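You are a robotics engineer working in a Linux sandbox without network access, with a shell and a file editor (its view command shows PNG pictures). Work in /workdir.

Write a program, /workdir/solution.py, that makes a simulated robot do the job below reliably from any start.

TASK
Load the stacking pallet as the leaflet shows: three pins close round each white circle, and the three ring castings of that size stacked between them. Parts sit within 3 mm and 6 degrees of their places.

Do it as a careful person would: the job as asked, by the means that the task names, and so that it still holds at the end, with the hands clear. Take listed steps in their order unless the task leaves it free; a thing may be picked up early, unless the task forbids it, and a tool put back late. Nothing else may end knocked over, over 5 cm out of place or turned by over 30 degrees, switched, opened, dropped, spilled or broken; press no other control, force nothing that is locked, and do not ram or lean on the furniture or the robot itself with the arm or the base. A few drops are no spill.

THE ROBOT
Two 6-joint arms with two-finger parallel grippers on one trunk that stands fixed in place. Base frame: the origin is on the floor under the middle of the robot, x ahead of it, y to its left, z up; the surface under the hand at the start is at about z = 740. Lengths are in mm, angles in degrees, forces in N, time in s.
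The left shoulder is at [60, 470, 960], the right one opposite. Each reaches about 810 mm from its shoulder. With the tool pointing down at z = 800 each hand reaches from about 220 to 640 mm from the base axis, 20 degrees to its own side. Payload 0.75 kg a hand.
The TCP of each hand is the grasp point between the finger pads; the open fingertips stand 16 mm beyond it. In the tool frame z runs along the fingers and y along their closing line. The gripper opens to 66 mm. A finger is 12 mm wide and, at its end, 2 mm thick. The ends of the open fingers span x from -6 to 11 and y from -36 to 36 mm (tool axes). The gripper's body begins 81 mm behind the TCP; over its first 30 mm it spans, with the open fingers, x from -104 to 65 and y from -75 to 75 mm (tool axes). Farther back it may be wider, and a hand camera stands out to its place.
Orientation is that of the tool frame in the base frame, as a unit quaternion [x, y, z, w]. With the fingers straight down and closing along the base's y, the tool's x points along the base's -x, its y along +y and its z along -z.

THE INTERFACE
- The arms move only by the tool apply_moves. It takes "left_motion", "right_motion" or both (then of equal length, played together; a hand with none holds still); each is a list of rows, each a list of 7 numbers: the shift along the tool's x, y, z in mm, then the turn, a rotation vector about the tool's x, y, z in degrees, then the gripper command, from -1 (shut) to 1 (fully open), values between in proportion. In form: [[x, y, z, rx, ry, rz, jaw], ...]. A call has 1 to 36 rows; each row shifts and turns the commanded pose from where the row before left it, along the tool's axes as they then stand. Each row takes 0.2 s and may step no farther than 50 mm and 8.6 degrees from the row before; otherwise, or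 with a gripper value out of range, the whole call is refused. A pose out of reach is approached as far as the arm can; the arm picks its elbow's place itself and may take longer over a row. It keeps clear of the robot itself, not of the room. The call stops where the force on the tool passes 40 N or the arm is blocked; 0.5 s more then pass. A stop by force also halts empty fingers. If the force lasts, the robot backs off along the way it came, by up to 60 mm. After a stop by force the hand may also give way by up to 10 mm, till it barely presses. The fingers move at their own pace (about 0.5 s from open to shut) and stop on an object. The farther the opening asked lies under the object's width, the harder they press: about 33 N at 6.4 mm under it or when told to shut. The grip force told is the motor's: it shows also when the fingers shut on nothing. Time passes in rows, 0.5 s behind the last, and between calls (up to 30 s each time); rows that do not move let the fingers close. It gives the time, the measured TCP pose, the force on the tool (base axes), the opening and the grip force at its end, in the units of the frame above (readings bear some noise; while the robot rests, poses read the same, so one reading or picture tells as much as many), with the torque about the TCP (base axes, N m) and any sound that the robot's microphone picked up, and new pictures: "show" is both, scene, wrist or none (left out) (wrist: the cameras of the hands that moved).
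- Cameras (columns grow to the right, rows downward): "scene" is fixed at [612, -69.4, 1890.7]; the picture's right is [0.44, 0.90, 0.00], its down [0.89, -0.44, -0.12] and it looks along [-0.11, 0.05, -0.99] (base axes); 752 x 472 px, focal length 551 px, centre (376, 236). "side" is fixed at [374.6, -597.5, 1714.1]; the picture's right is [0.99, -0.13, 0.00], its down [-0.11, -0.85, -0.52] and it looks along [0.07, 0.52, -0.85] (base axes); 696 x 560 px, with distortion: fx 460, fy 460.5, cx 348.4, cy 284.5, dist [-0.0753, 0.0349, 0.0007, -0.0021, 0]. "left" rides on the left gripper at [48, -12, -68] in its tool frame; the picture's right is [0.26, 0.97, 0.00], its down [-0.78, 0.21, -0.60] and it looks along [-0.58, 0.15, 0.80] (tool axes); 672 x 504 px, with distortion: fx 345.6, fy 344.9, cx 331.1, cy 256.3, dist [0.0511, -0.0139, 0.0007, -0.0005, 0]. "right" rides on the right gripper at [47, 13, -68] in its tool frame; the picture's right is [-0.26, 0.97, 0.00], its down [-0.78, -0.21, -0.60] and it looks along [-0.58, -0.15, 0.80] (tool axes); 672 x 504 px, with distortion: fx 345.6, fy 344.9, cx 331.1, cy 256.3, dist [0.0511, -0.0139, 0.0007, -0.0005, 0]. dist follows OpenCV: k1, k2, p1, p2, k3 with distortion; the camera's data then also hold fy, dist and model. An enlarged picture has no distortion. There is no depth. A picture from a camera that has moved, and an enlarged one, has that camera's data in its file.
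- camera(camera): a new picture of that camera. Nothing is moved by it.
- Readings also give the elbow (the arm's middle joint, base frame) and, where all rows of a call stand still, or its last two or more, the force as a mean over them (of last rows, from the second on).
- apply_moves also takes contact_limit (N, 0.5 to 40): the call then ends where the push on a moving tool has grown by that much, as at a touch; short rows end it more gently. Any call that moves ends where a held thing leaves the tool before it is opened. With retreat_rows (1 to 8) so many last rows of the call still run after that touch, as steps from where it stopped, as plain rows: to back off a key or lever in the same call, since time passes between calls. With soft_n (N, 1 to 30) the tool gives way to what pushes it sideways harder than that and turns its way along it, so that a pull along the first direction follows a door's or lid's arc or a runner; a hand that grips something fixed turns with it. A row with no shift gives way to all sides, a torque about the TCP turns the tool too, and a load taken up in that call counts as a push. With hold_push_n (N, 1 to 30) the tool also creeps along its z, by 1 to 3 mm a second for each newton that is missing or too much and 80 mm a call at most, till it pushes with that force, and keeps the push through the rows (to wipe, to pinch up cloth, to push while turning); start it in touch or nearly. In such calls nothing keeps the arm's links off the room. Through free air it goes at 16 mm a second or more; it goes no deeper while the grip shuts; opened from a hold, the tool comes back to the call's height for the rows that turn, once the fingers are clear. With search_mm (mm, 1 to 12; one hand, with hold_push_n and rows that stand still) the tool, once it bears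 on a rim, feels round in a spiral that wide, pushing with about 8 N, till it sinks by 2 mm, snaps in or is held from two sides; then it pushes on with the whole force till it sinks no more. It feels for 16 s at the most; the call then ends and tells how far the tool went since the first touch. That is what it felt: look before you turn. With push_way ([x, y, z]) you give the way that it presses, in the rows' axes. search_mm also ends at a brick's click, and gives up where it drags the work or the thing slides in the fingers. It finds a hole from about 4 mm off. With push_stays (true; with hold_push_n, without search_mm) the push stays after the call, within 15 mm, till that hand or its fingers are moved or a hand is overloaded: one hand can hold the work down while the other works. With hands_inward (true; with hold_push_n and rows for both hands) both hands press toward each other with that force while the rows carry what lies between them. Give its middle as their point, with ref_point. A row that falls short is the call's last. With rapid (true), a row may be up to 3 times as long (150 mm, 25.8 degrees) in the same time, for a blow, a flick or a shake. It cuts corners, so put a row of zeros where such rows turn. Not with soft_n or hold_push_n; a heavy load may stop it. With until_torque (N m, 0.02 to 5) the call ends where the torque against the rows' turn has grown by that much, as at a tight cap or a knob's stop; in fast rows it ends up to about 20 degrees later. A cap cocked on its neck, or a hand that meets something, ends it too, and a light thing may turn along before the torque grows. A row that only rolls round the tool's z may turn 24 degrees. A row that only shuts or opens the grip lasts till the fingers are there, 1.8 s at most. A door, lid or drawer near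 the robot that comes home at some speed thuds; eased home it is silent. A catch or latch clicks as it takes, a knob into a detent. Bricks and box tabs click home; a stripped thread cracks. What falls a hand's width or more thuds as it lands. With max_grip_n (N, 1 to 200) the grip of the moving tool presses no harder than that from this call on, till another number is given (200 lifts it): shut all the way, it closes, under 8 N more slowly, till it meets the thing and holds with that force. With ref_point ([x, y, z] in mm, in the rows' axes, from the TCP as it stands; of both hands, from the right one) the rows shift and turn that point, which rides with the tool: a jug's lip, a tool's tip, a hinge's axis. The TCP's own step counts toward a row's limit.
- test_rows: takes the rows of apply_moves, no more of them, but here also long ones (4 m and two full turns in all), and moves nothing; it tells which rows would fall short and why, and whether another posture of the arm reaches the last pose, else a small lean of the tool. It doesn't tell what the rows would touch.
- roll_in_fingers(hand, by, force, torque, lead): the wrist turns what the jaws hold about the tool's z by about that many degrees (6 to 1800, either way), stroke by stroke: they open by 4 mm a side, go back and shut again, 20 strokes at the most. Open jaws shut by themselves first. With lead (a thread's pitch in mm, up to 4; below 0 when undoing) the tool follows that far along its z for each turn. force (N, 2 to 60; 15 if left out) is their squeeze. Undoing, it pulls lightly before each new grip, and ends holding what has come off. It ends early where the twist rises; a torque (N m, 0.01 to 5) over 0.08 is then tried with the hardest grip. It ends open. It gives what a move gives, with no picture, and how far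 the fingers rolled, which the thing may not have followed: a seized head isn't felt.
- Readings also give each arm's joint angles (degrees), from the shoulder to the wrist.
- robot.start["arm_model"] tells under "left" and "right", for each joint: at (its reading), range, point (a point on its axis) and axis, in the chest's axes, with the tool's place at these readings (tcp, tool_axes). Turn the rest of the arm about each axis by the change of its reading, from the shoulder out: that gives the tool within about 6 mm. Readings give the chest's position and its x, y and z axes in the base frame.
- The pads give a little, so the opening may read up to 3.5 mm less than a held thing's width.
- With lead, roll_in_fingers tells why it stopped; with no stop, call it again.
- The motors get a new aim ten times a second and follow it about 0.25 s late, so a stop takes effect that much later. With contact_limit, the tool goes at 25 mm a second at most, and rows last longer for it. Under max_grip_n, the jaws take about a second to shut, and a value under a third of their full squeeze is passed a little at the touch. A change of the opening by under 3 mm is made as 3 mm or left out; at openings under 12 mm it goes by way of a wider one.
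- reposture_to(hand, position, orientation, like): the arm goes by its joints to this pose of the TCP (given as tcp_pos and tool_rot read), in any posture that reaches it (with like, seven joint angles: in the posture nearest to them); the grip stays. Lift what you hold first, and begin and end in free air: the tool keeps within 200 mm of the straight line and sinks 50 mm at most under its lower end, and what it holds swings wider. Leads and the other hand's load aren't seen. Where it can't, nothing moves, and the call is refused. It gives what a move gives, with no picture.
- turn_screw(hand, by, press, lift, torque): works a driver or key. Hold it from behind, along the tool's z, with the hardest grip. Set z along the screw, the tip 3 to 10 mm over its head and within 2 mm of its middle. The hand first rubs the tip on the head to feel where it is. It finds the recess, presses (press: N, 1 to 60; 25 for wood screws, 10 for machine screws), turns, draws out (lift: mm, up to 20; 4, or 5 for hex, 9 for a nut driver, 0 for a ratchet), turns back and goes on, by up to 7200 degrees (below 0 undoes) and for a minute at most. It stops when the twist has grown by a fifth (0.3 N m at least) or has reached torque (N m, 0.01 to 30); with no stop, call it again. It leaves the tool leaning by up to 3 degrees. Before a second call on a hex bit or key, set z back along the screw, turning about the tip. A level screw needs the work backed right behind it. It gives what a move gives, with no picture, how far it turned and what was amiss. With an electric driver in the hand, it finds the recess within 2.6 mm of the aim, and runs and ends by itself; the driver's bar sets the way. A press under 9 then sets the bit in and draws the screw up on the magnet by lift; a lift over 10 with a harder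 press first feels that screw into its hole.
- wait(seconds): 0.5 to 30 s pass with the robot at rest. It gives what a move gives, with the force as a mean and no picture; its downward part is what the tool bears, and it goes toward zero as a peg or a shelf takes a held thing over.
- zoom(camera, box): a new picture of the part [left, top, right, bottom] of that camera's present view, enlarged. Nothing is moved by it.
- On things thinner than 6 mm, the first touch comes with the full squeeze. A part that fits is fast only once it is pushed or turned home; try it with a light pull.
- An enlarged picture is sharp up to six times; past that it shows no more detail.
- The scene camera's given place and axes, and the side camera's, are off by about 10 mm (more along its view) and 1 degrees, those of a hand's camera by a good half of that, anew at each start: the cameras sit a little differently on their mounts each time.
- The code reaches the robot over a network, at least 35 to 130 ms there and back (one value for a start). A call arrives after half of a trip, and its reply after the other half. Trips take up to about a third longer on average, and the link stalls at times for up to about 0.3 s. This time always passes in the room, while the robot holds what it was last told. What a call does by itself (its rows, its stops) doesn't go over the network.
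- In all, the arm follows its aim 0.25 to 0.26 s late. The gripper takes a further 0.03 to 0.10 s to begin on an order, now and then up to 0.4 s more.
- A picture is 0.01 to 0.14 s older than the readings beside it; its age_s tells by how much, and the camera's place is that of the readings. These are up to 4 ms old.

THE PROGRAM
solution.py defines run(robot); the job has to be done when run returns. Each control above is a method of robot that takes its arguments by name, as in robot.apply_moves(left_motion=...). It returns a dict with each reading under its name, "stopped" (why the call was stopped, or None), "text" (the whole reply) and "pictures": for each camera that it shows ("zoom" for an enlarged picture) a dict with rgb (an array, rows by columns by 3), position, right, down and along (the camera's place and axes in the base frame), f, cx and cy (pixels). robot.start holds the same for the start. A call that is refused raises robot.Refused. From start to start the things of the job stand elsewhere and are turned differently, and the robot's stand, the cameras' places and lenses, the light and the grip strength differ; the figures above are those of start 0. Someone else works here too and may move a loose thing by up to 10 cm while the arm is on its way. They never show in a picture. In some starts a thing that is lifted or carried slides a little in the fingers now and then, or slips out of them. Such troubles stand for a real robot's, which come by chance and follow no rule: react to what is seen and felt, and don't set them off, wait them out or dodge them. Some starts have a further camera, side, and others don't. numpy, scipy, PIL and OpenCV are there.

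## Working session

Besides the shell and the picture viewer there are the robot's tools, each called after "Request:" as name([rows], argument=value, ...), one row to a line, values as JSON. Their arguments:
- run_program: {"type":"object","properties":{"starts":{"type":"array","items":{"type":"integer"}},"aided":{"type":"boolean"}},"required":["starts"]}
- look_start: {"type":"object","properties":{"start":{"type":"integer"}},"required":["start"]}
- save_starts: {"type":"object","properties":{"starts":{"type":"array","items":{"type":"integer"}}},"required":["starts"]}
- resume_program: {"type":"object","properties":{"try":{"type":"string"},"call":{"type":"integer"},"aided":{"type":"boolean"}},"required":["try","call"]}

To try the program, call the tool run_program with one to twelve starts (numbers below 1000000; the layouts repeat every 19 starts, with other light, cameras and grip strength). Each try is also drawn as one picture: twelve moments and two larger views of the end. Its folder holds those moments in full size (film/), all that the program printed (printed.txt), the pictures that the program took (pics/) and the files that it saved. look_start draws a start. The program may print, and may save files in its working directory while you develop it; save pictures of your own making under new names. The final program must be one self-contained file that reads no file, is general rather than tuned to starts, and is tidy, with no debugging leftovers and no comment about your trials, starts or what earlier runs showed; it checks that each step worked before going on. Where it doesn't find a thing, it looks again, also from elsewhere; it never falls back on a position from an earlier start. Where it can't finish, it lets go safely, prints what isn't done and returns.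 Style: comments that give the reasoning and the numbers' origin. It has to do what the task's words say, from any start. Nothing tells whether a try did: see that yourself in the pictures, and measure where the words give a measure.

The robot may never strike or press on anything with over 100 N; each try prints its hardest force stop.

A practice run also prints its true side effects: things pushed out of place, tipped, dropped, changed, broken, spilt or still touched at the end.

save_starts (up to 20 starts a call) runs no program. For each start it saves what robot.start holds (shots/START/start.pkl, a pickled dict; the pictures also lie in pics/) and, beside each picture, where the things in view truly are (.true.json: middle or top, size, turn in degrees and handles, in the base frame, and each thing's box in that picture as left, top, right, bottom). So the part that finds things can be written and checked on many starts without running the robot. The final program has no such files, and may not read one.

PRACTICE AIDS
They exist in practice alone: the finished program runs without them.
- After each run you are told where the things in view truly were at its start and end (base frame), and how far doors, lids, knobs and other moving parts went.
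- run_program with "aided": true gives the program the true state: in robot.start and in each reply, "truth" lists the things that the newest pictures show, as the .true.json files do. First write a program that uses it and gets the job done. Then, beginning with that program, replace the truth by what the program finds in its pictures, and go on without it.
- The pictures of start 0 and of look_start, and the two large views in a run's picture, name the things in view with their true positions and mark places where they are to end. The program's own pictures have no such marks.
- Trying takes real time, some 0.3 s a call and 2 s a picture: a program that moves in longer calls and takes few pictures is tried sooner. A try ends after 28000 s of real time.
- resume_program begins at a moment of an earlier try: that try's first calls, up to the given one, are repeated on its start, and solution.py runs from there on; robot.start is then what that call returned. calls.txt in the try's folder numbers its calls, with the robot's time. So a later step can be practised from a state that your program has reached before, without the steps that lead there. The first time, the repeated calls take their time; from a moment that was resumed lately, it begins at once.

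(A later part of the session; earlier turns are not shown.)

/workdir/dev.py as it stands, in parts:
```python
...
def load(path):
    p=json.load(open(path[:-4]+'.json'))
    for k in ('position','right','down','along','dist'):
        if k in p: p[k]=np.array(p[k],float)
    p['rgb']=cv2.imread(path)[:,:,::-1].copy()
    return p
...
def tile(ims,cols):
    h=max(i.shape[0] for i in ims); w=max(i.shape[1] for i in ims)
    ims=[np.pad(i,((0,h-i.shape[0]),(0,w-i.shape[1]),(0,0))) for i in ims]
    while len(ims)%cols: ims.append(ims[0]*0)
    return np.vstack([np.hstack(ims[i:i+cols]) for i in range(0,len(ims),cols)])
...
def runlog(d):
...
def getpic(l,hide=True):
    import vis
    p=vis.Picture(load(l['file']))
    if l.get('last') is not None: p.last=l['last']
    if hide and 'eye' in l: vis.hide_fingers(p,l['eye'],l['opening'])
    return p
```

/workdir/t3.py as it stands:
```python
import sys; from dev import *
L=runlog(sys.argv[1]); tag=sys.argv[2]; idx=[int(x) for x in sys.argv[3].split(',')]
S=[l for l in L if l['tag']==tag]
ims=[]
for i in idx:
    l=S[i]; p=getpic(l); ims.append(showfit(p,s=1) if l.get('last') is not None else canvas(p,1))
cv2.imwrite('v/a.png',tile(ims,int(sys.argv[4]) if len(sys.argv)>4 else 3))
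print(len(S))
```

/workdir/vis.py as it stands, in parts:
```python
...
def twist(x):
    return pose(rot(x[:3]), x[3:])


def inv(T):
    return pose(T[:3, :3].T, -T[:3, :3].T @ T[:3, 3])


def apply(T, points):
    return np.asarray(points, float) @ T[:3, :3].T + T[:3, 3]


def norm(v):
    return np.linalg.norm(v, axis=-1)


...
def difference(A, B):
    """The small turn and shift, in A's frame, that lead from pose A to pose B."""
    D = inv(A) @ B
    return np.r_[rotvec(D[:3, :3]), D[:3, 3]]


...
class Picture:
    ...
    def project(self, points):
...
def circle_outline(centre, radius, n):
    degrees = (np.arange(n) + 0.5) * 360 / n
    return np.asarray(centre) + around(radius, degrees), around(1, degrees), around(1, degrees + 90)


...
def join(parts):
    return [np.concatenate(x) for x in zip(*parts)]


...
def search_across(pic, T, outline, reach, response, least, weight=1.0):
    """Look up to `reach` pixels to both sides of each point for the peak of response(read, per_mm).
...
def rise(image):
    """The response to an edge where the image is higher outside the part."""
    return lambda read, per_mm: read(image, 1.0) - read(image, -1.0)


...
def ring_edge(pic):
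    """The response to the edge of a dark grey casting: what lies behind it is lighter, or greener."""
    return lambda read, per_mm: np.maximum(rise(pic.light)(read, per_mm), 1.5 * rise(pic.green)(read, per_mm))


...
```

Request:
run_program(starts=[0,1])

```text
start 0: the program ran to its end; ended at 525 s after 270 calls; force stops 0; side effects: casting large is still touched; picture: runs/016_start0/film.png
truly, at the start (base frame, mm): locating pin middle [330.0, -163.0, 781.0], turned -77.0 degrees; locating pin middle [340.0, -206.0, 781.0], turned -77.0 degrees; locating pin middle [350.0, -249.0, 781.0], turned -77.0 degrees; locating pin middle [373.0, -153.0, 781.0], turned -77.0 degrees; locating pin middle [383.0, -196.0, 781.0], turned -77.0 degrees; locating pin middle [393.0, -239.0, 781.0], turned -77.0 degrees; locating pin middle [416.0, -143.0, 781.0], turned -77.0 degrees; locating pin middle [426.0, -186.0, 781.0], turned -77.0 degrees; locating pin middle [436.0, -229.0, 781.0], turned -77.0 degrees; large ring casting middle [441.0, 275.0, 748.0], turned -93.0 degrees; large ring casting middle [592.0, 445.0, 748.0], turned 88.0 degrees; large ring casting middle [407.0, -435.0, 748.0], turned -32.0 degrees; medium ring casting middle [383.0, 384.0, 748.0], turned -121.0 degrees; medium ring casting middle [582.0, 312.0, 748.0], turned -65.0 degrees; medium ring casting middle [659.0, -397.0, 748.0], turned -22.0 degrees; small ring casting middle [709.0, 407.0, 748.0], turned -93.0 degrees
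truly, at the end (base frame, mm): locating pin middle [570.0, 112.0, 784.0], turned -87.0 degrees; locating pin middle [498.0, -44.0, 784.0], turned -153.0 degrees; locating pin middle [558.0, -115.0, 784.0], turned -26.0 degrees; locating pin middle [495.0, 156.0, 784.0], turned -1.0 degrees; locating pin middle [564.0, -6.0, 784.0], turned -124.0 degrees; locating pin middle [501.0, -82.0, 784.0], turned -8.0 degrees; locating pin middle [494.0, 68.0, 784.0], turned -27.0 degrees; locating pin middle [498.0, 32.0, 784.0], turned -19.0 degrees; locating pin middle [501.0, -148.0, 784.0], turned -85.0 degrees; large ring casting middle [518.0, 111.0, 788.0], turned -178.0 degrees; large ring casting middle [520.0, 112.0, 772.0], turned 11.0 degrees; large ring casting middle [192.0, -646.0, 1031.0], turned -129.0 degrees; medium ring casting middle [383.0, 384.0, 748.0], turned -121.0 degrees; medium ring casting middle [582.0, 312.0, 748.0], turned -65.0 degrees; medium ring casting middle [659.0, -397.0, 748.0], turned -22.0 degrees; small ring casting middle [709.0, 407.0, 748.0], turned -93.0 degrees
 -0.1 -0.2]
  pallet True 231 0.9 [-0.   0.   0.1] [-0.3  0.2 -0.3]
  held 52 0.83 [0.1 0.2] [ 0.1 -0.  -0. ]
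  pallet True 58 0.75 [-0.   0.   0.1] [-0.3 -0.2  0.2]
  feel [ 0.4  0.2 -6.3]
  push [  0.5   0.2 -16.2]
  pallet True 71 0.89 [ 0.  -0.  -0.1] [-0.1  0.1 -0.2]
  pin 52 0.83 [-0.   0.2] [-0.1  0.1 -0.3]
plan large ring Site(kind='stack', at=(0, 0)) direct 0.1 whole 0.1 left tilt 12 mat [594.1 447.2] -> stack [0 0]
  ring 81 0.8 [ 0.2 -0.3] [-1.   1.6 -0.2]
  no ring 1 0.01
TROUBLE the large ring is not where it was
  survey 0.84 [(0, 409.0, -433.0), (1, 661.0, -396.0), (1, 584.0, 316.0), (2, 711.0, 411.0), (2, 532.0, -258.0), (1, 385.0, 387.0), (2, 709.0, 279.0), (0, 444.0, 278.0), (0, 625.0, 491.0)]
plan large ring Site(kind='stack', at=(0, 0)) direct 0.1 whole 0.1 left tilt 6 mat [624.9 490.7] -> stack [0 0]
  ring 84 0.83 [ 0.  -0.3] [-2.5  1.3 -0.1]
  ring 60 0.73 [ 0.1 -0. ] [ 0.2  0.1 -0. ]
  grip at [ 1.7 -0.5  0.6]
  lifted 13.9 13.7 32.9
  held 32 0.74 [-0.7 -0.7] [ 2.2  1.2 -0.6]
  held 33 0.75 [0.7 0.2] [ 0.1 -0.2  0.1]
  pallet True 37 0.63 [-0.4 -0.1  0.9] [-0.7  2.3 -0.7]
  held 29 0.64 [0.1 1. ] [ 0.3  0.5 -1.1]
  pallet True 38 0.63 [ 0.1  0.  -0. ] [-0.1 -0.1 -0.2]
  over [ 0.4 -0.6  4.1]
  cones [-1.6  0.1 -9.5]
  down [-0.   2.5 -1.9] 0.0
  pallet True 93 0.79 [-0.4  0.3 -0.4] [-0.4 -0.8  0.3]
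  placed 42 0.58 [-0.7  1. ] [-0.4  0.5  1.4]
plan large ring Site(kind='stack', at=(0, 1)) direct 0.1 whole 0.1 left tilt 12 mat [443.6 277.9] -> stack [0 1]
  ring 80 0.79 [ 0.4 -0.2] [-1.6 -0.5 -0.2]
  ring 57 0.68 [ 0.2 -0. ] [0.1 0.1 0. ]
  grip at [ 1.7 -1.   0.6]
  lifted 13.9 13.9 33.5
  held 18 0.39 [-7.8  1.6] [ 4.1  0.6 -4.3]
  held 31 0.67 [-0.8 -0.6] [ 2.4  1.4 -1. ]
  pallet True 26 0.59 [-0.3  0.4  0.2] [0.8 0.5 0.1]
  held 30 0.65 [-0.4  0.2] [ 0.1  0.2 -0.1]
  pallet False 42 0.81 [-0.1  0.   0. ] [-0.2  0.5 -0.4]
  over [-0.2  0.3  6.4]
  cones [  0.8  -0.8 -12.7]
  down [ 0.5  0.5 -0.8] 0.0
  pallet True 38 0.7 [-0.1 -0.1  0. ] [ 0.5 -0.5  0.4]
  placed 39 0.6 [-0.9 -0.8] [-1.6 -0.3 -0.1]
plan large ring Site(kind='stack', at=(0, 2)) direct inf whole 2.1 right tilt 0 mat [ 408.7 -433.2] -> mat [332.2  -3.1]
  ring 51 0.65 [ 0.6 -0.2] [ 0.9 -0.1 -0.2]
  ring 37 0.65 [ 0.2 -0.2] [-0.   0.  -0.1]
  grip at [-3.1  0.5  0.3]
  lifted 13.9 13.9 33.0
  held 31 0.76 [-0.2  0.1] [-1.7  0.5  1.1]
TROUBLE the right hand has no room or reach for the large ring
NOT DONE the right hand has no room or reach for the large ring
END 11

start 1: the program ran to its end; ended at 541 s after 291 calls; force stops 0; side effects: casting large is still touched; picture: runs/016_start1/film.png
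truly, at the start (base frame, mm): locating pin middle [452.0, -223.0, 781.0], turned -82.0 degrees; locating pin middle [459.0, -267.0, 781.0], turned -82.0 degrees; locating pin middle [465.0, -310.0, 781.0], turned -82.0 degrees; locating pin middle [496.0, -217.0, 781.0], turned -82.0 degrees; locating pin middle [502.0, -261.0, 781.0], turned -82.0 degrees; locating pin middle [508.0, -304.0, 781.0], turned -82.0 degrees; locating pin middle [540.0, -211.0, 781.0], turned -82.0 degrees; locating pin middle [546.0, -254.0, 781.0], turned -82.0 degrees; locating pin middle [552.0, -298.0, 781.0], turned -82.0 degrees; large ring casting middle [436.0, 231.0, 748.0], turned -90.0 degrees; large ring casting middle [580.0, 385.0, 748.0], turned -50.0 degrees; large ring casting middle [464.0, -443.0, 748.0], turned -102.0 degrees; medium ring casting middle [329.0, 381.0, 748.0], turned -76.0 degrees; medium ring casting middle [546.0, 243.0, 748.0], turned -38.0 degrees; medium ring casting middle [650.0, -405.0, 748.0], turned -37.0 degrees; small ring casting middle [751.0, 392.0, 748.0], turned -85.0 degrees
truly, at the end (base frame, mm): locating pin middle [570.0, 112.0, 784.0], turned -4.0 degrees; locating pin middle [564.0, -6.0, 784.0], turned -16.0 degrees; locating pin middle [558.0, -115.0, 784.0], turned -10.0 degrees; locating pin middle [495.0, 155.0, 784.0], turned 27.0 degrees; locating pin middle [498.0, 32.0, 784.0], turned -21.0 degrees; locating pin middle [501.0, -148.0, 784.0], turned -73.0 degrees; locating pin middle [495.0, 69.0, 784.0], turned -14.0 degrees; locating pin middle [498.0, -44.0, 784.0], turned -24.0 degrees; locating pin middle [501.0, -82.0, 784.0], turned -30.0 degrees; large ring casting middle [197.0, 644.0, 1030.0],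 turned 48.0 degrees; large ring casting middle [521.0, 113.0, 772.0], turned -106.0 degrees; large ring casting middle [464.0, -443.0, 748.0], turned -102.0 degrees; medium ring casting middle [329.0, 381.0, 748.0], turned -76.0 degrees; medium ring casting middle [546.0, 243.0, 748.0], turned -38.0 degrees; medium ring casting middle [650.0, -405.0, 748.0], turned -37.0 degrees; small ring casting middle [751.0, 392.0, 748.0], turned -85.0 degrees
7
  block 96 1.0 [-0.1] [0.  0.3]
  block 29 1.0 [0.] [ 0.1 -0. ]
  pin 55 0.87 [-0.1  0.1] [-0.   0.1 -0.4]
  grip at [ 0.2 -0.6 -2.8]
  lifted 12.4 12.7 32.9
  held 42 0.91 [-0.2 -1.3] [-0.5  0.1 -0. ]
  held 40 0.87 [-0.1 -0.2] [ 0.1 -0.1 -0.1]
  pallet True 235 0.84 [ 0.  -0.1 -0.2] [-0.1 -0.4 -0.3]
  held 37 0.8 [0.2 0.1] [ 0.1 -0.2 -0.1]
  pallet True 150 0.79 [ 0.  -0.1 -0.1] [-0.1 -0.1 -0.1]
  feel [ 1.3 -0.7 -1.4]
  feel [ 1.1 -0.6 -1.5]
  feel [ 0.2 -0.3 -3.8]
  push [ -0.6  -0.1 -16. ]
  pallet True 157 0.83 [-0.   0.   0.1] [-0.  -0.1 -0. ]
  pin 53 0.84 [-0.5  1. ] [-0.9 -0.6 -0.2]
plan pin Site(kind='pallet', at=8) direct 0.0 whole 0.0 right tilt 6 block 3 -> pallet 8
  block 85 1.0 [-0.7] [-1.1  0. ]
  block 38 1.0 [0.1] [-0.2 -0. ]
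  pin 42 0.67 [0.7 0.5] [0.1 0.4 0.5]
  grip at [ 0.2  0.9 -0.3]
  lifted 12.7 12.7 32.7
  held 23 0.49 [-0.   3.5] [ 1.6  0.1 -0.1]
  held 38 0.84 [-1.2  0.3] [ 0.8  0.4 -0. ]
  pallet True 231 0.83 [ 0.1 -0.   0.2] [ 0.   0.4 -0.6]
  held 38 0.84 [0.4 0.8] [ 0.6 -0.2  0. ]
  pallet True 140 0.81 [-0.   0.  -0.1] [ 0.3  0.3 -0.3]
  feel [ 1.  -0.2 -6.5]
  push [  1.9  -0.3 -15. ]
  pallet True 145 0.81 [-0.  0.  0.] [ 0.  -0.1 -0.1]
  pin 53 0.84 [ 0.1 -0.2] [-0.2 -0.1 -0.6]
plan large ring Site(kind='stack', at=(0, 0)) direct 0.2 whole 0.2 left tilt 12 mat [581.8 389.5] -> stack [0 0]
  ring 79 0.79 [ 0.2 -0.5] [-3.4 -1.6 -0.3]
  ring 60 0.71 [ 0.2 -0.2] [ 0.2 -0.  -0. ]
  grip at [-0.9  1.1  0.8]
  lifted 14.3 14.3 33.6
  held 47 0.77 [-0.4  0.4] [0.9 0.3 0.5]
  held 49 0.8 [ 0.2 -0.8] [-0.2  0.1 -0.1]
  pallet False 30 0.75 [-0.3 -0.1  0.6] [-0.6  2.3 -0.4]
  held 45 0.74 [-0.   0.3] [ 0.1 -0.   0.1]
  pallet False 28 0.85 [-0.   0.  -0.2] [-0.4 -0.9  0. ]
  over [-0.5  0.3  4.4]
  cones [  0.2   1.4 -10. ]
  down [ 0.2  2.8 -0.3] 0.0
  pallet True 69 0.86 [-0.1  0.  -0.2] [-0.  -0.1  0.6]
  placed 43 0.6 [-1.   0.9] [0.9 0.9 1.1]
plan large ring Site(kind='stack', at=(0, 1)) direct 0.2 whole 0.2 left tilt 12 mat [436.4 234.3] -> stack [0 1]
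  ring 56 0.7 [-0.7  0.4] [-0.4  1.  -0.4]
  ring 43 0.66 [-0.4  0.1] [-0.  -0.1 -0.1]
  grip at [ 0.8  0.8 -0.1]
  lifted 14.0 14.0 32.8
  held 23 0.7 [-0.8 -3.4] [1.  0.  2.1]
  held 23 0.68 [0.3 3.9] [-0.1 -0.3 -1.4]
  pallet False 0 0.0 [0. 0. 0.] [0. 0. 0.]
  held 23 0.68 [ 0.1 -0. ] [ 0.  -0.1 -0. ]
  pallet True 10 1.0 [0. 0. 0.] [0. 0. 0.]
TROUBLE the left hand's camera does not find the pallet
NOT DONE the left hand has no room or reach for the large ring
END 10
```

```bash
cd /workdir && python3 t3.py runs/016_start0 ring 1,2,3,4,5,6 && cp v/a.png v/b.png && python3 t3.py runs/016_start0 held=-1 0 2>/dev/null; python3 t3.py runs/016_start0 held -7,-6,-5,-4,-3,-1; grep -v "^  held\|^  pallet\|^  block" runs/016_start0/printed.txt | cut -c1-150 | head -70
```

```text
7
34
first left 0.99 (376, np.float64(0.92))
first right 0.99 (337, np.float64(0.89))
  camera scene 575 1.0
  survey 0.82 [(0, 409.0, -433.0), (1, 661.0, -396.0), (1, 384.0, 388.0), (1, 584.0, 316.0), (2, 532.0, -259.0), (2, 709.0, 279.0), (2, 711.0, 412.0),
plan pin Site(kind='pallet', at=0) direct 1.1 whole 1.1 left tilt 39 block 2 -> pallet 0
  pin 55 0.95 [-0.2 -0.2] [ 0.6 -0.2 -1.5]
  grip at [-0.2 -0.3 -0.6]
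  lifted 12.7 12.7 32.8
  feel [ 1.1  0.7 -2.7]
  push [  3.7   0.9 -12.7]
  pin 45 0.96 [-0.1  0.2] [ 0.3  0.1 -0.2]
plan pin Site(kind='pallet', at=1) direct 1.6 whole 1.6 left tilt 39 block 5 -> pallet 1
  pin 54 0.95 [-0.2 -0.1] [ 0.2  0.1 -1.1]
  grip at [ 0.5 -0.1  1.3]
  lifted 12.7 12.7 33.0
  feel [ 1.3 -0.1 -5.8]
  push [  1.6  -0.2 -16.5]
  pin 50 0.94 [-0. -0.] [-0.1  0.  -0.6]
plan pin Site(kind='pallet', at=2) direct 1.4 whole 1.4 right tilt 39 block 8 -> pallet 2
  grip at [ 0.5 -0.3 -1. ]
  lifted 12.7 12.7 32.9
  feel [ 1.3 -0.2 -4.9]
  push [  1.3  -0.2 -16.2]
  pin 37 0.88 [0.2 0. ] [ 0.4  0.2 -1. ]
plan pin Site(kind='pallet', at=3) direct 2.0 whole 2.0 right tilt 36 block 4 -> pallet 3
  pin 59 0.95 [ 0.5 -0.2] [ 0.1  1.  -0.9]
  grip at [ 0.4 -0.9 -0.7]
  lifted 12.7 12.7 33.2
  feel [ 1.7  0.1 -2.8]
  push [ 9.   0.4 -3.1]
  feel [ 6.   0.1 -7.5]
  push [10.8 -0.  -9.2]
  feel [ 6.1  0.2 -6.1]
  push [ 8.7  0.1 -9.7]
  feel [ 4.6 -0.1 -6.5]
  push [  7.7   0.2 -10.6]
  pin 39 1.0 [ 0.1 -0.2] [ 0.1 -0.3 -0.5]
plan pin Site(kind='pallet', at=4) direct 0.7 whole 0.7 right tilt 33 block 7 -> pallet 4
  pin 57 0.9 [0.3 0.2] [-0.3 -0.2  0. ]
  grip at [ 0.3 -0.2  2.3]
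  lifted 12.7 12.7 33.0
  feel [ 1.8  0.3 -1.6]
  feel [ 0.6 -0.7 -5.8]
  push [  0.4  -0.8 -15.8]
  pin 60 0.97 [ 0.2 -0.2] [ 0.3  0.2 -0.8]
plan pin Site(kind='pallet', at=5) direct 0.2 whole 0.2 right tilt 24 block 1 -> pallet 5
  pin 58 0.94 [0.  0.2] [ 0.3  1.1 -1. ]
  grip at [ 0.7  2.  -1.2]
  lifted 12.7 12.7 32.9
  feel [ 0.5 -0.7 -2.3]
  feel [ 1.4  0.1 -2.2]
  feel [ 1.7  0.2 -2.3]
  feel [ 0.7 -0.  -4.8]
  push [  1.1   0.  -16.2]
  pin 52 0.83 [0.2 0.1] [ 0.4  0.1 -0.9]
plan pin Site(kind='pallet', at=6) direct 0.3 whole 0.3 right tilt 24 block 0 -> pallet 6
  pin 55 0.87 [-0.3  0. ] [ 0.2  0.1 -0.6]
  grip at [0.4 0.1 1.5]
  lifted 12.7 12.7 33.2
  feel [ 0.8 -0.4 -5.7]
  push [  1.3   0.  -16.6]
  pin 58 0.92 [-0.  -0.2] [ 0.3  0.  -0.6]
plan pin Site(kind='pallet', at=7) direct 0.2 whole 0.2 right tilt 18 block 3 -> pallet 7
  pin 55 0.87 [-0.5 -0. ] [ 0.4  0.4 -0.9]
  grip at [-0.2 -0.1 -0.1]
  lifted 12.7 12.7 33.1
  feel [ 1.   0.5 -5.6]
  push [  2.3   0.2 -16.1]
  pin 53 0.84 [-0.  -0.1] [-0.   0.2 -0.8]
plan pin Site(kind='pallet', at=8) direct 0.0 whole 0.0 right tilt 6 block 6 -> pallet 8
```

View /workdir/v/b.png

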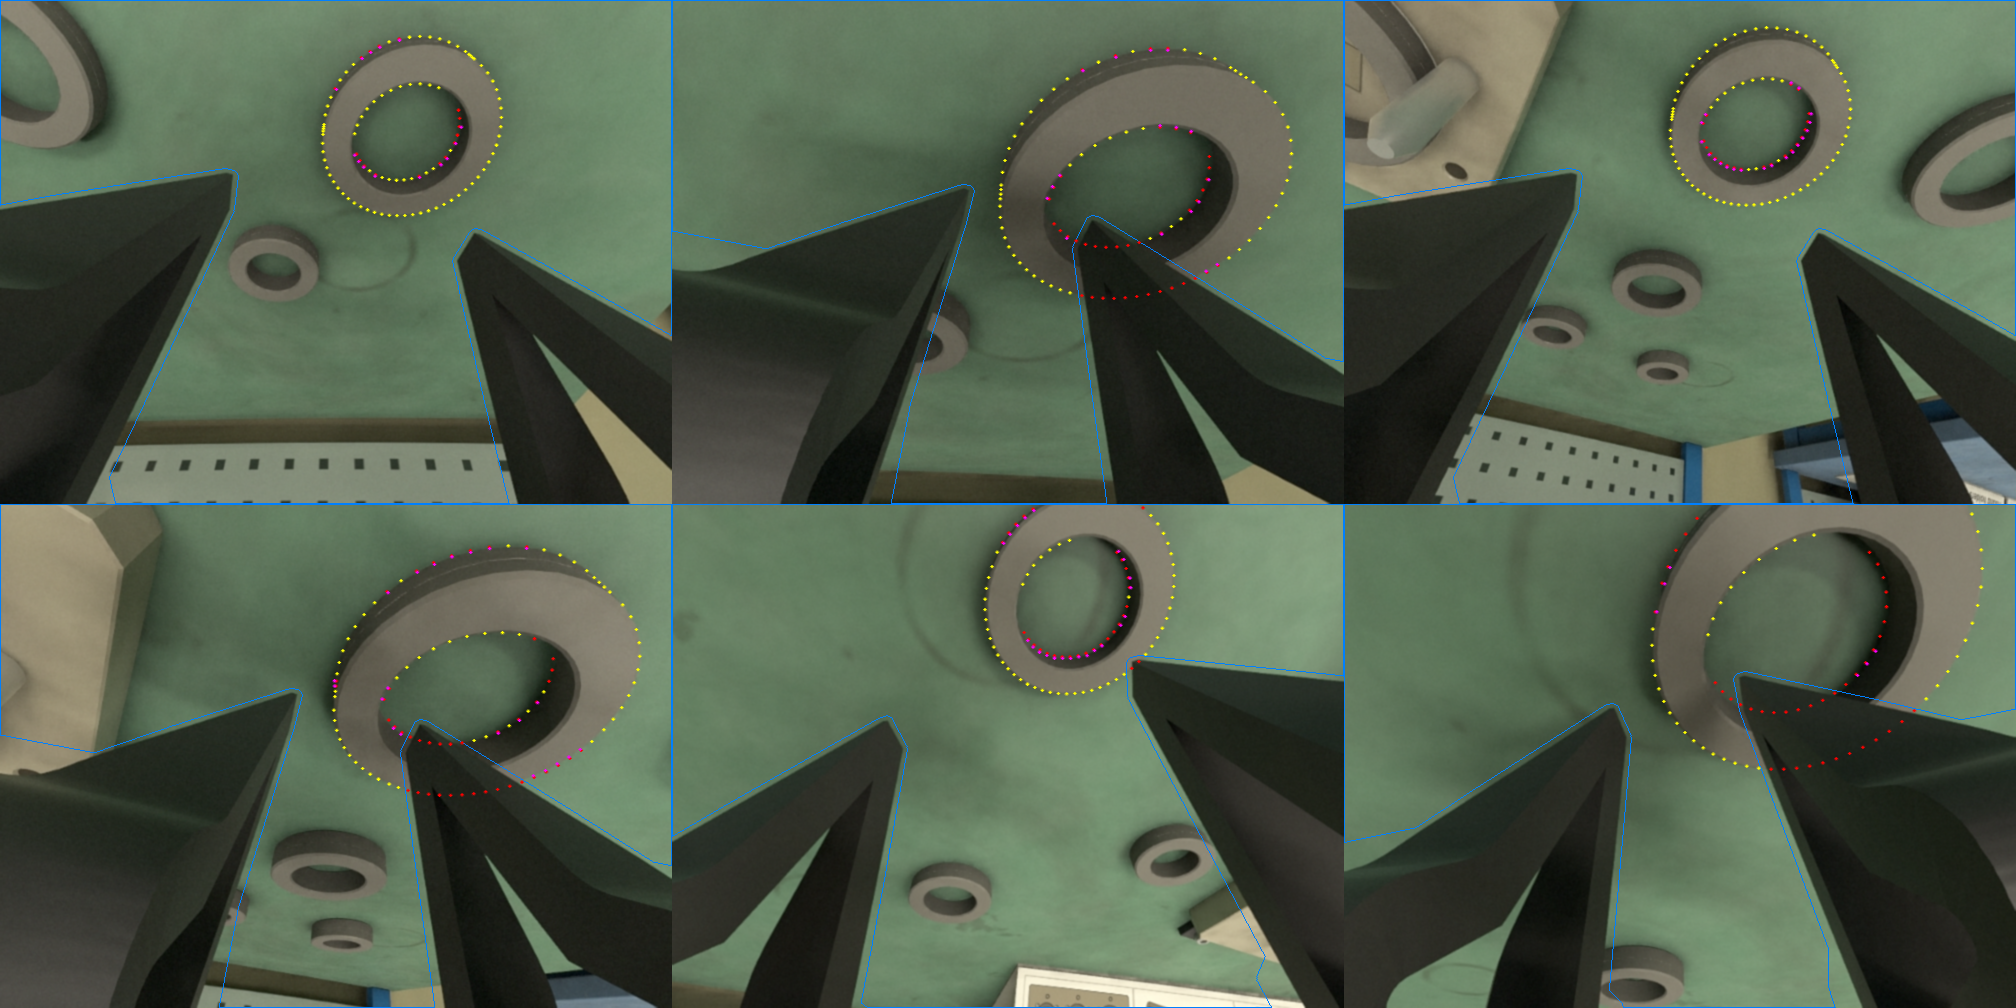

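View /workdir/v/a.png

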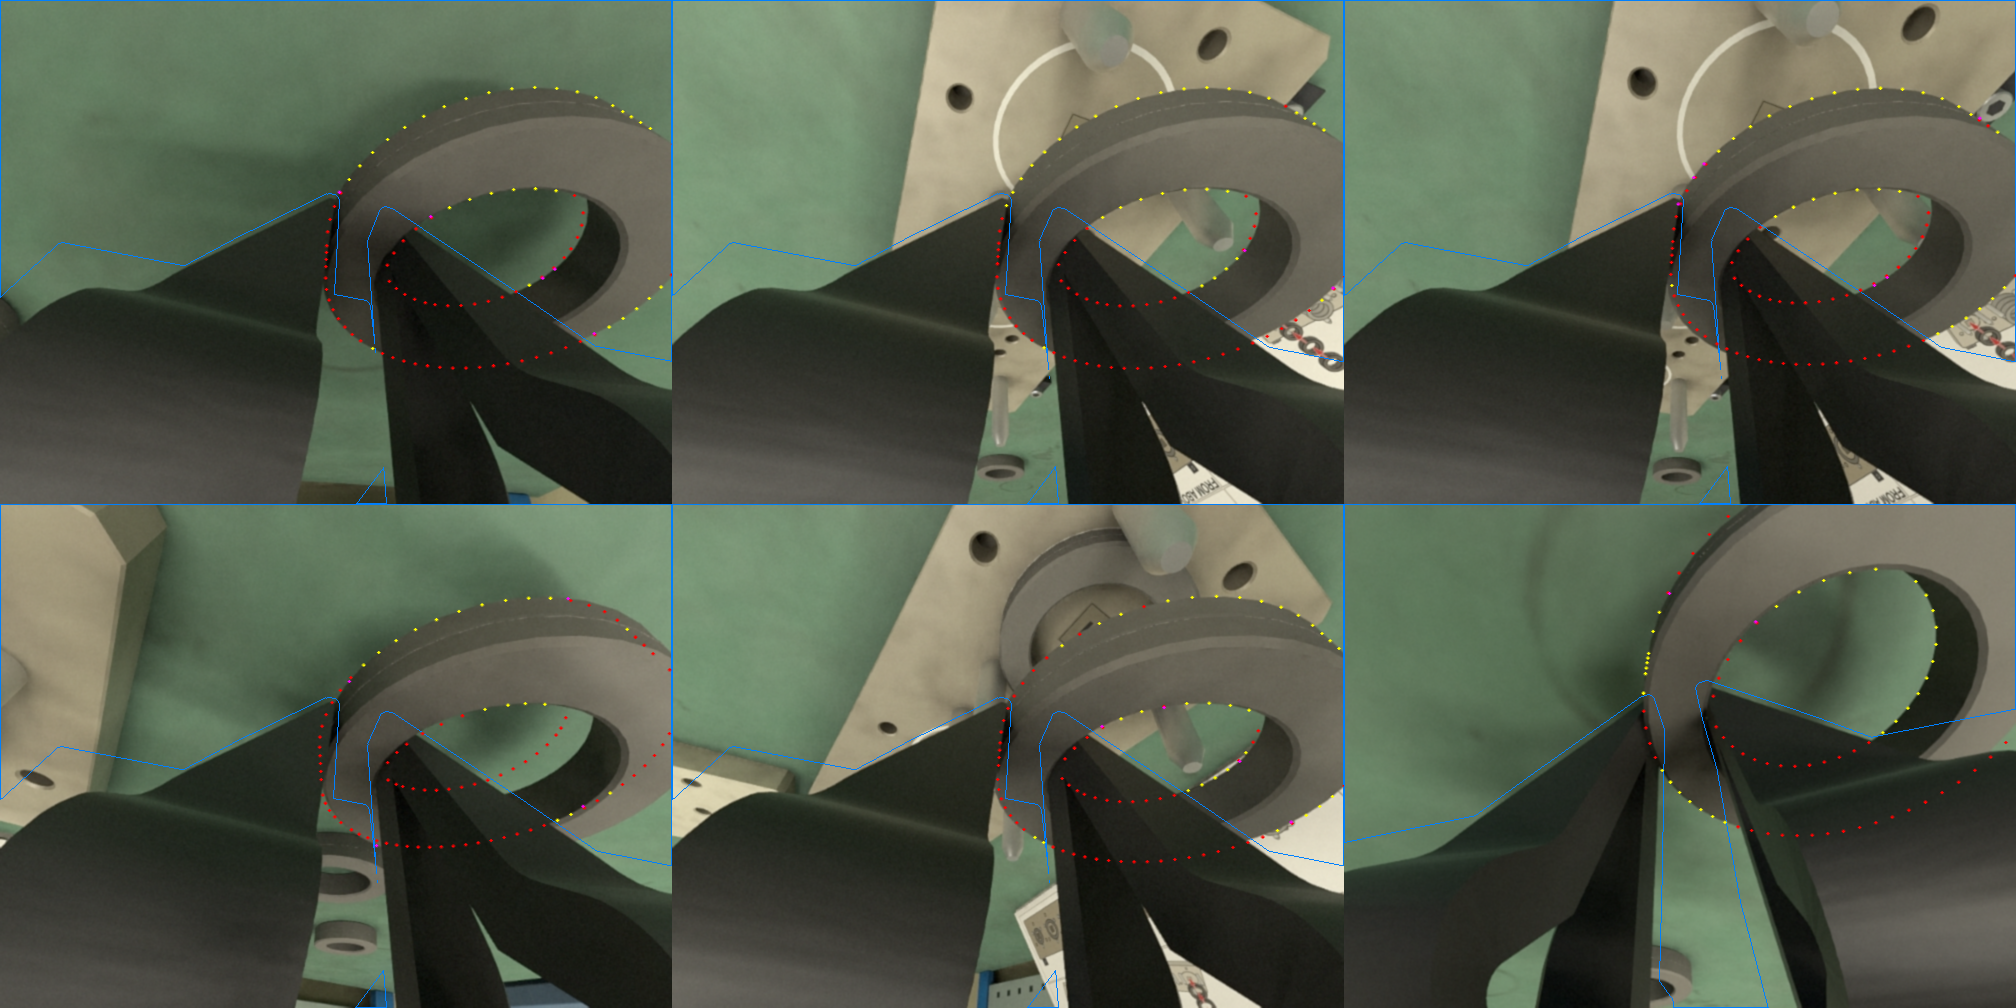

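```bash
cd /workdir && python3 t3.py runs/016_start1 pallet -6,-5,-4,-3,-2,-1 && cp v/a.png v/b.png
cat > t4.py <<'E'
from dev import *; from vis import *
L=runlog('runs/016_start0')
S=[l for l in L if l['tag']=='ring']; H=[l for l in L if l['tag']=='held']
ims=[]
for l,box in ((S[4],(310,20,660,310)),(H[-6],(310,70,672,360)),(H[-1],(290,0,672,290)),(S[6],(290,0,660,290))):
    p=load(l['file']); im=p['rgb'][box[1]:box[3],box[0]:box[2],::-1]
    ims.append(cv2.resize((255*(im/255.)**0.6).astype(np.uint8),None,fx=2.6,fy=2.6,interpolation=cv2.INTER_CUBIC))
cv2.imwrite('v/a.png',tile(ims,2))
E
python3 t4.py
```

```text
42
```

View /workdir/v/b.png

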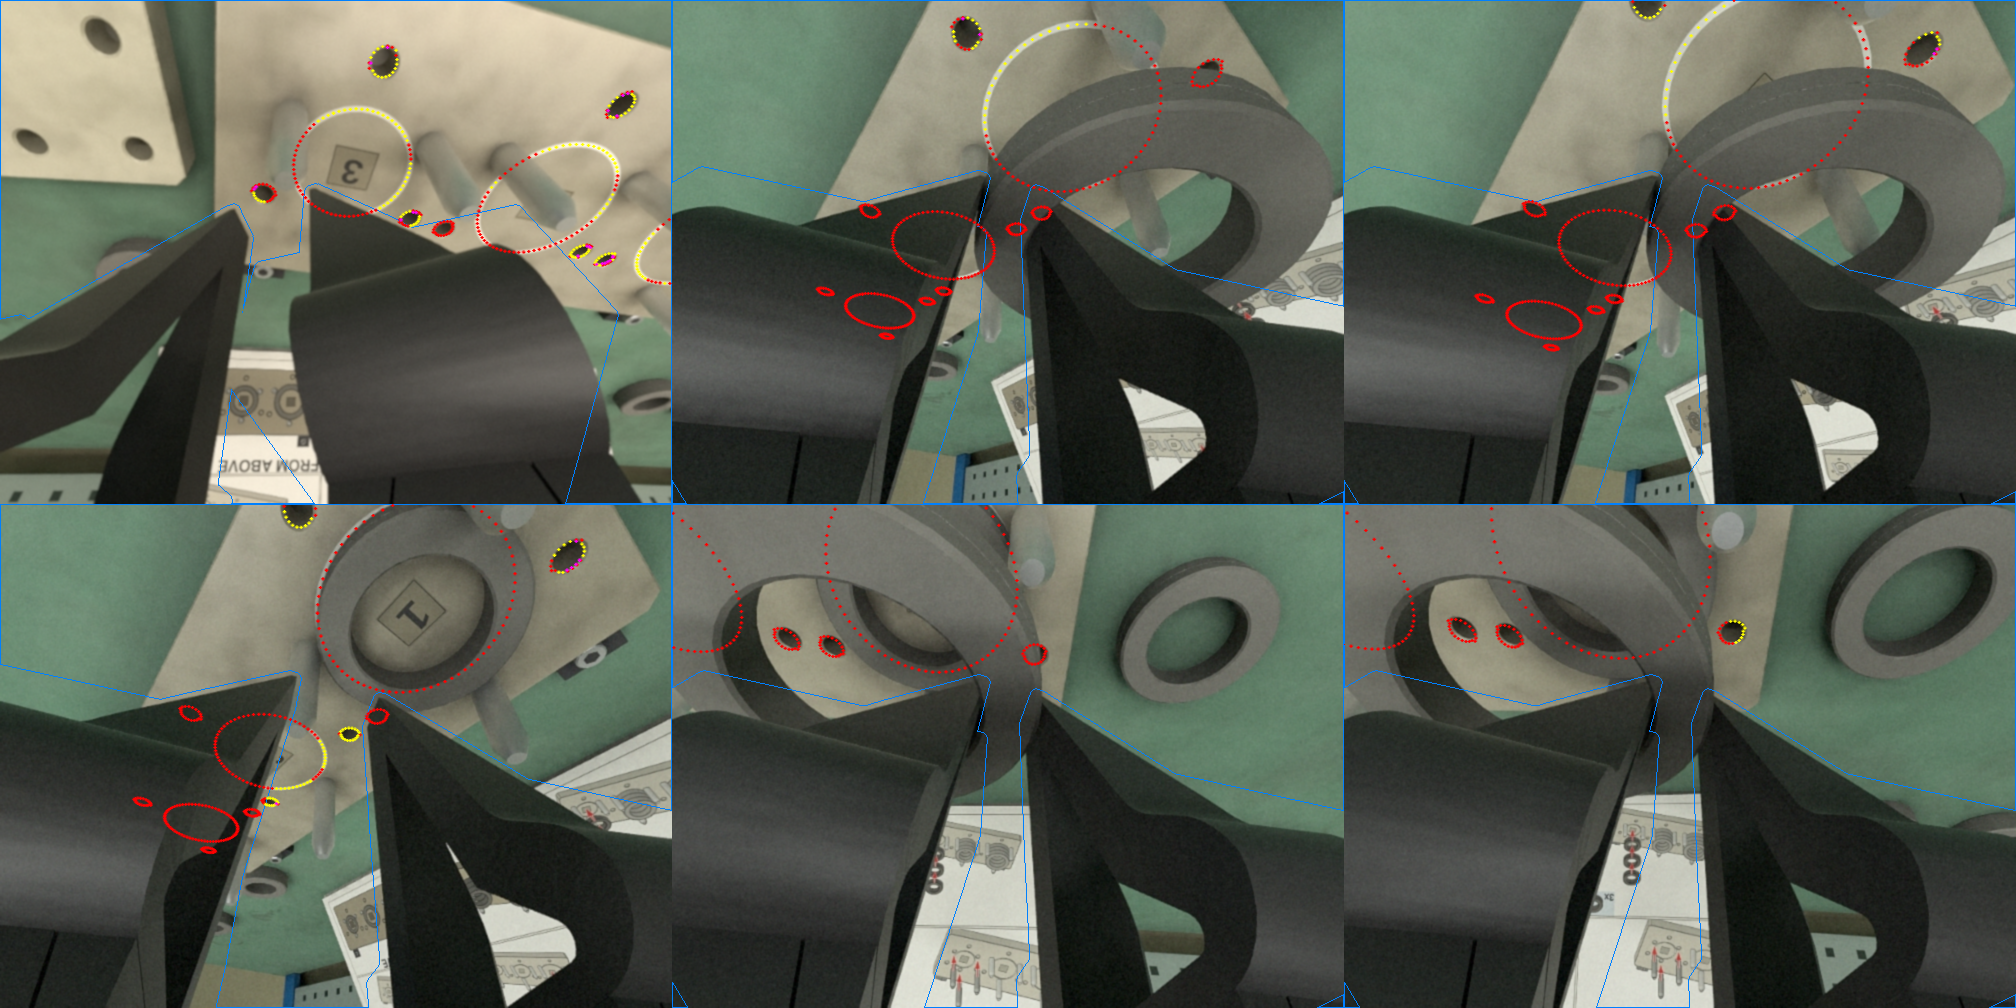

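View /workdir/v/a.png

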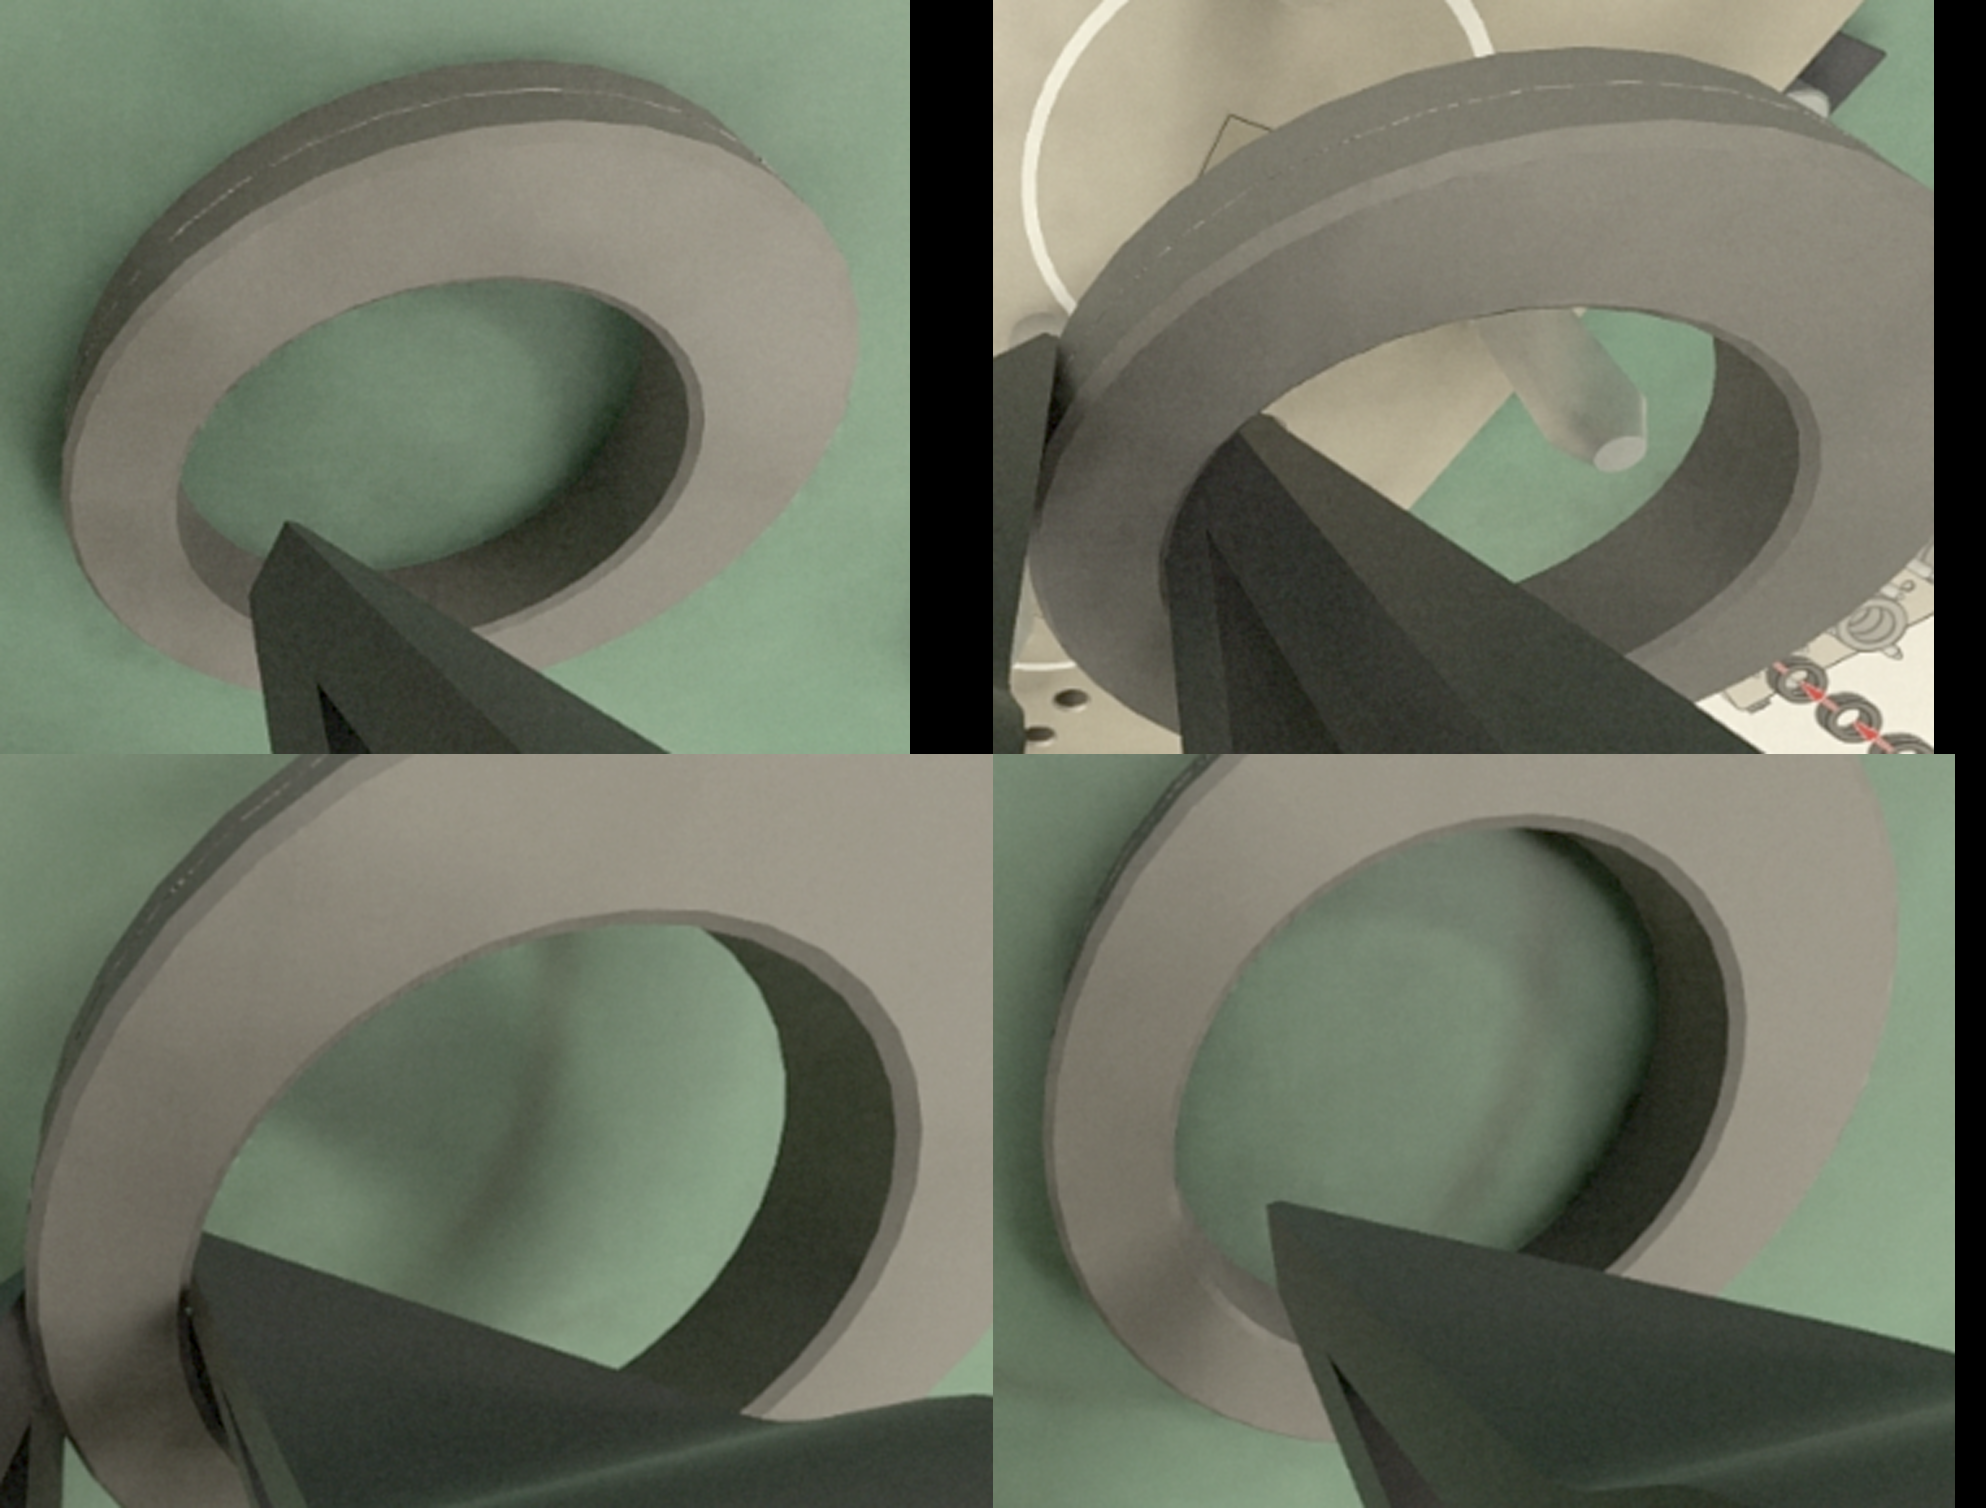

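```bash
cd /workdir && cat > t5.py <<'E'
from dev import *; from vis import *; import vis
from scipy.optimize import least_squares
pics=[]
for d in ('runs/016_start0','runs/016_start1'):
    for l in runlog(d):
        if l['tag']=='ring' or (l['tag']=='held' and l['part']!='pin'):
            p=getpic(l); T,m,r=l['last']
            if np.sum((m[3]>0)&(np.abs(r)<1.2))>22: pics.append((l['tag'],p,T))
print(len(pics))
def outline(par,eye,n=60):
    R,B,co,ci,bo,bi=par; parts=[];kinds=[]
    for radius,sign,count,ct,cb in ((R,1,n,co,bo),(B,-1,n,ci,bi)):
        radial,_,along=circle_outline([0,0,0],1.0,count)
        radii,heights=radius-sign*np.array([ct,0,0,cb]),np.array([0,-ct,cb-16,-16])
        reach=sign*(radii-(radial@eye)[:,None])/np.maximum(eye[2]-heights,1)
        corner=reach.argmax(1)
        pts=radial*radii[corner,None]+np.outer(heights[corner],Z)
        out=np.cross(along,pts-eye); out*=(np.sign(np.sum(out*(pts-radial*(radius-6*sign)+Z*8),1))/norm(out))[:,None]
        parts.append([pts,out,along]); kinds.append(corner+4*(sign<0))
        # rim
        pts=radial*radius-Z*ct; vis_=corner>=2
        out=np.cross(along,pts-eye); out*=(np.sign(-out[:,2])/norm(out))[:,None]
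        parts.append([pts,out,along]); kinds.append(np.where(vis_,8+(sign<0),-1))
    return join(parts),np.concatenate(kinds)
par=np.array([42,27,1.15,1.15,0.3,0.3]); Ts=[T for _,_,T in pics]
for it in range(4):
    M=[]
    for (tag,p,_),T in zip(pics,Ts):
        o,k=outline(par,inv(T)[:3,3])
        a=search_across(p,T,o,5 if it<2 else 3,ring_edge(p) if tag=='held' else rise(p.green),0.06); b=search_across(p,T,o,5 if it<2 else 3,lambda read,pm:-rise(p.light)(read,pm),0.05)
        rim=k>=8
        found=np.where(rim[:,None],b[1],a[1]); w=np.where(rim,b[3],a[3])*(k>=0)
        if tag=='ring': w=w*~np.isin(k,[6,7])
        M.append((found,a[2],w,k))
    def res(x):
        out=[]
        for i,((tag,p,_),T,(found,nrm,w,k)) in enumerate(zip(pics,Ts,M)):
            U=T@twist(np.r_[x[5+5*i:7+5*i],0,x[7+5*i:10+5*i]])
            o,_=outline(np.r_[42,x[:5]],inv(U)[:3,3])
            out.append(np.sum((p.project(apply(U,o[0]))-found)*nrm,1)*w)
        return np.concatenate(out)
    s=least_squares(res,np.r_[par[1:],np.zeros(5*len(pics))],loss='cauchy',f_scale=1.0,x_scale=np.r_[np.ones(5),np.tile([.02,.02,1,1,1],len(pics))],max_nfev=10)
    x=s.x; par=np.r_[42,x[:5]]; Ts=[T@twist(np.r_[x[5+5*i:7+5*i],0,x[7+5*i:10+5*i]]) for i,T in enumerate(Ts)]
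    w=np.concatenate([m[2] for m in M]); k=np.concatenate([m[3] for m in M])
    print(par,[(j,int(((k==j)&(w>0)).sum()),round(float(np.median(s.fun[(k==j)&(w>0)])),2),round(float(np.mean(np.abs(s.fun[(k==j)&(w>0)])<1.2)),2)) for j in range(10) if ((k==j)&(w>0)).any()])
for (tag,p,T0),T in zip(pics,Ts):
    d=difference(T0,T); print(tag,np.degrees(d[:2]),d[3:])
E
time python3 t5.py
```

```text
23
[42.   27.86  1.07  0.88  1.39  1.29] [(0, 62, -0.0, 0.94), (1, 420, -0.02, 0.99), (2, 311, 0.08, 0.95), (5, 414, -0.06, 0.94), (6, 81, 0.06, 0.78), (7, 47, 0.07, 1.0), (8, 314, -0.05, 0.97), (9, 459, 0.02, 0.99)]
[42.   27.88  0.93  0.76  1.57  1.44] [(0, 72, 0.03, 0.99), (1, 410, -0.04, 0.99), (2, 317, 0.07, 0.97), (5, 408, -0.06, 0.95), (6, 108, 0.02, 0.95), (7, 49, 0.01, 1.0), (8, 324, -0.07, 0.98), (9, 484, -0.0, 0.99)]
[42.   27.88  0.93  0.76  1.59  1.45] [(0, 72, 0.01, 0.99), (1, 412, -0.04, 1.0), (2, 318, 0.09, 0.98), (5, 400, -0.05, 0.97), (6, 108, 0.02, 0.95), (7, 49, -0.01, 1.0), (8, 323, -0.07, 0.98), (9, 482, -0.01, 1.0)]
[42.   27.88  0.92  0.76  1.58  1.45] [(0, 72, -0.0, 0.99), (1, 410, -0.03, 1.0), (2, 318, 0.08, 0.98), (5, 399, -0.05, 0.97), (6, 108, 0.02, 0.96), (7, 49, 0.0, 1.0), (8, 324, -0.07, 0.98), (9, 481, -0.01, 1.0)]
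ring [-0.28  0.76] [ 0.2   0.04 -0.06]
ring [-0.47  1.49] [ 0.43  0.17 -0.11]
ring [-0.67  1.26] [0.2  0.01 0.03]
held [-0.24  1.7 ] [ 0.15 -0.62  0.32]
held [-0.95  1.41] [ 0.09 -0.47  0.28]
held [-1.13  0.42] [-0.23 -1.02  1.37]
ring [-0.91  0.89] [0.15 0.07 0.11]
ring [-1.37  0.92] [0.16 0.08 0.02]
held [-0.41  1.79] [-0.04 -0.97  0.39]
held [-0.18  1.57] [-0.13 -1.23  0.62]
ring [-0.81  0.51] [ 0.27  0.48 -0.59]
ring [-1.07  0.76] [ 0.47  0.66 -0.24]
held [-0.25  0.93] [ 1.01 -0.3  -1.16]
ring [-0.3   1.14] [ 0.42  0.09 -0.07]
ring [-0.58  1.35] [ 0.19  0.   -0.01]
held [-0.3   0.33] [ 0.03  0.03 -0.21]
held [-0.47  1.2 ] [ 0.14 -0.09 -0.09]
held [-0.53  0.85] [ 0.04 -0.07 -0.21]
ring [0.85 0.44] [ 0.08 -0.71 -0.66]
ring [1.31 0.38] [ 0.16 -0.67 -0.15]
held [0.63 4.44] [ 0.87 -0.05 -2.4 ]
held [0.36 0.7 ] [ 1.01  0.22 -1.02]
held [0.25 0.7 ] [ 1.02  0.25 -1.07]
real	0m23.122s
user	0m27.169s
sys	0m0.334s
```

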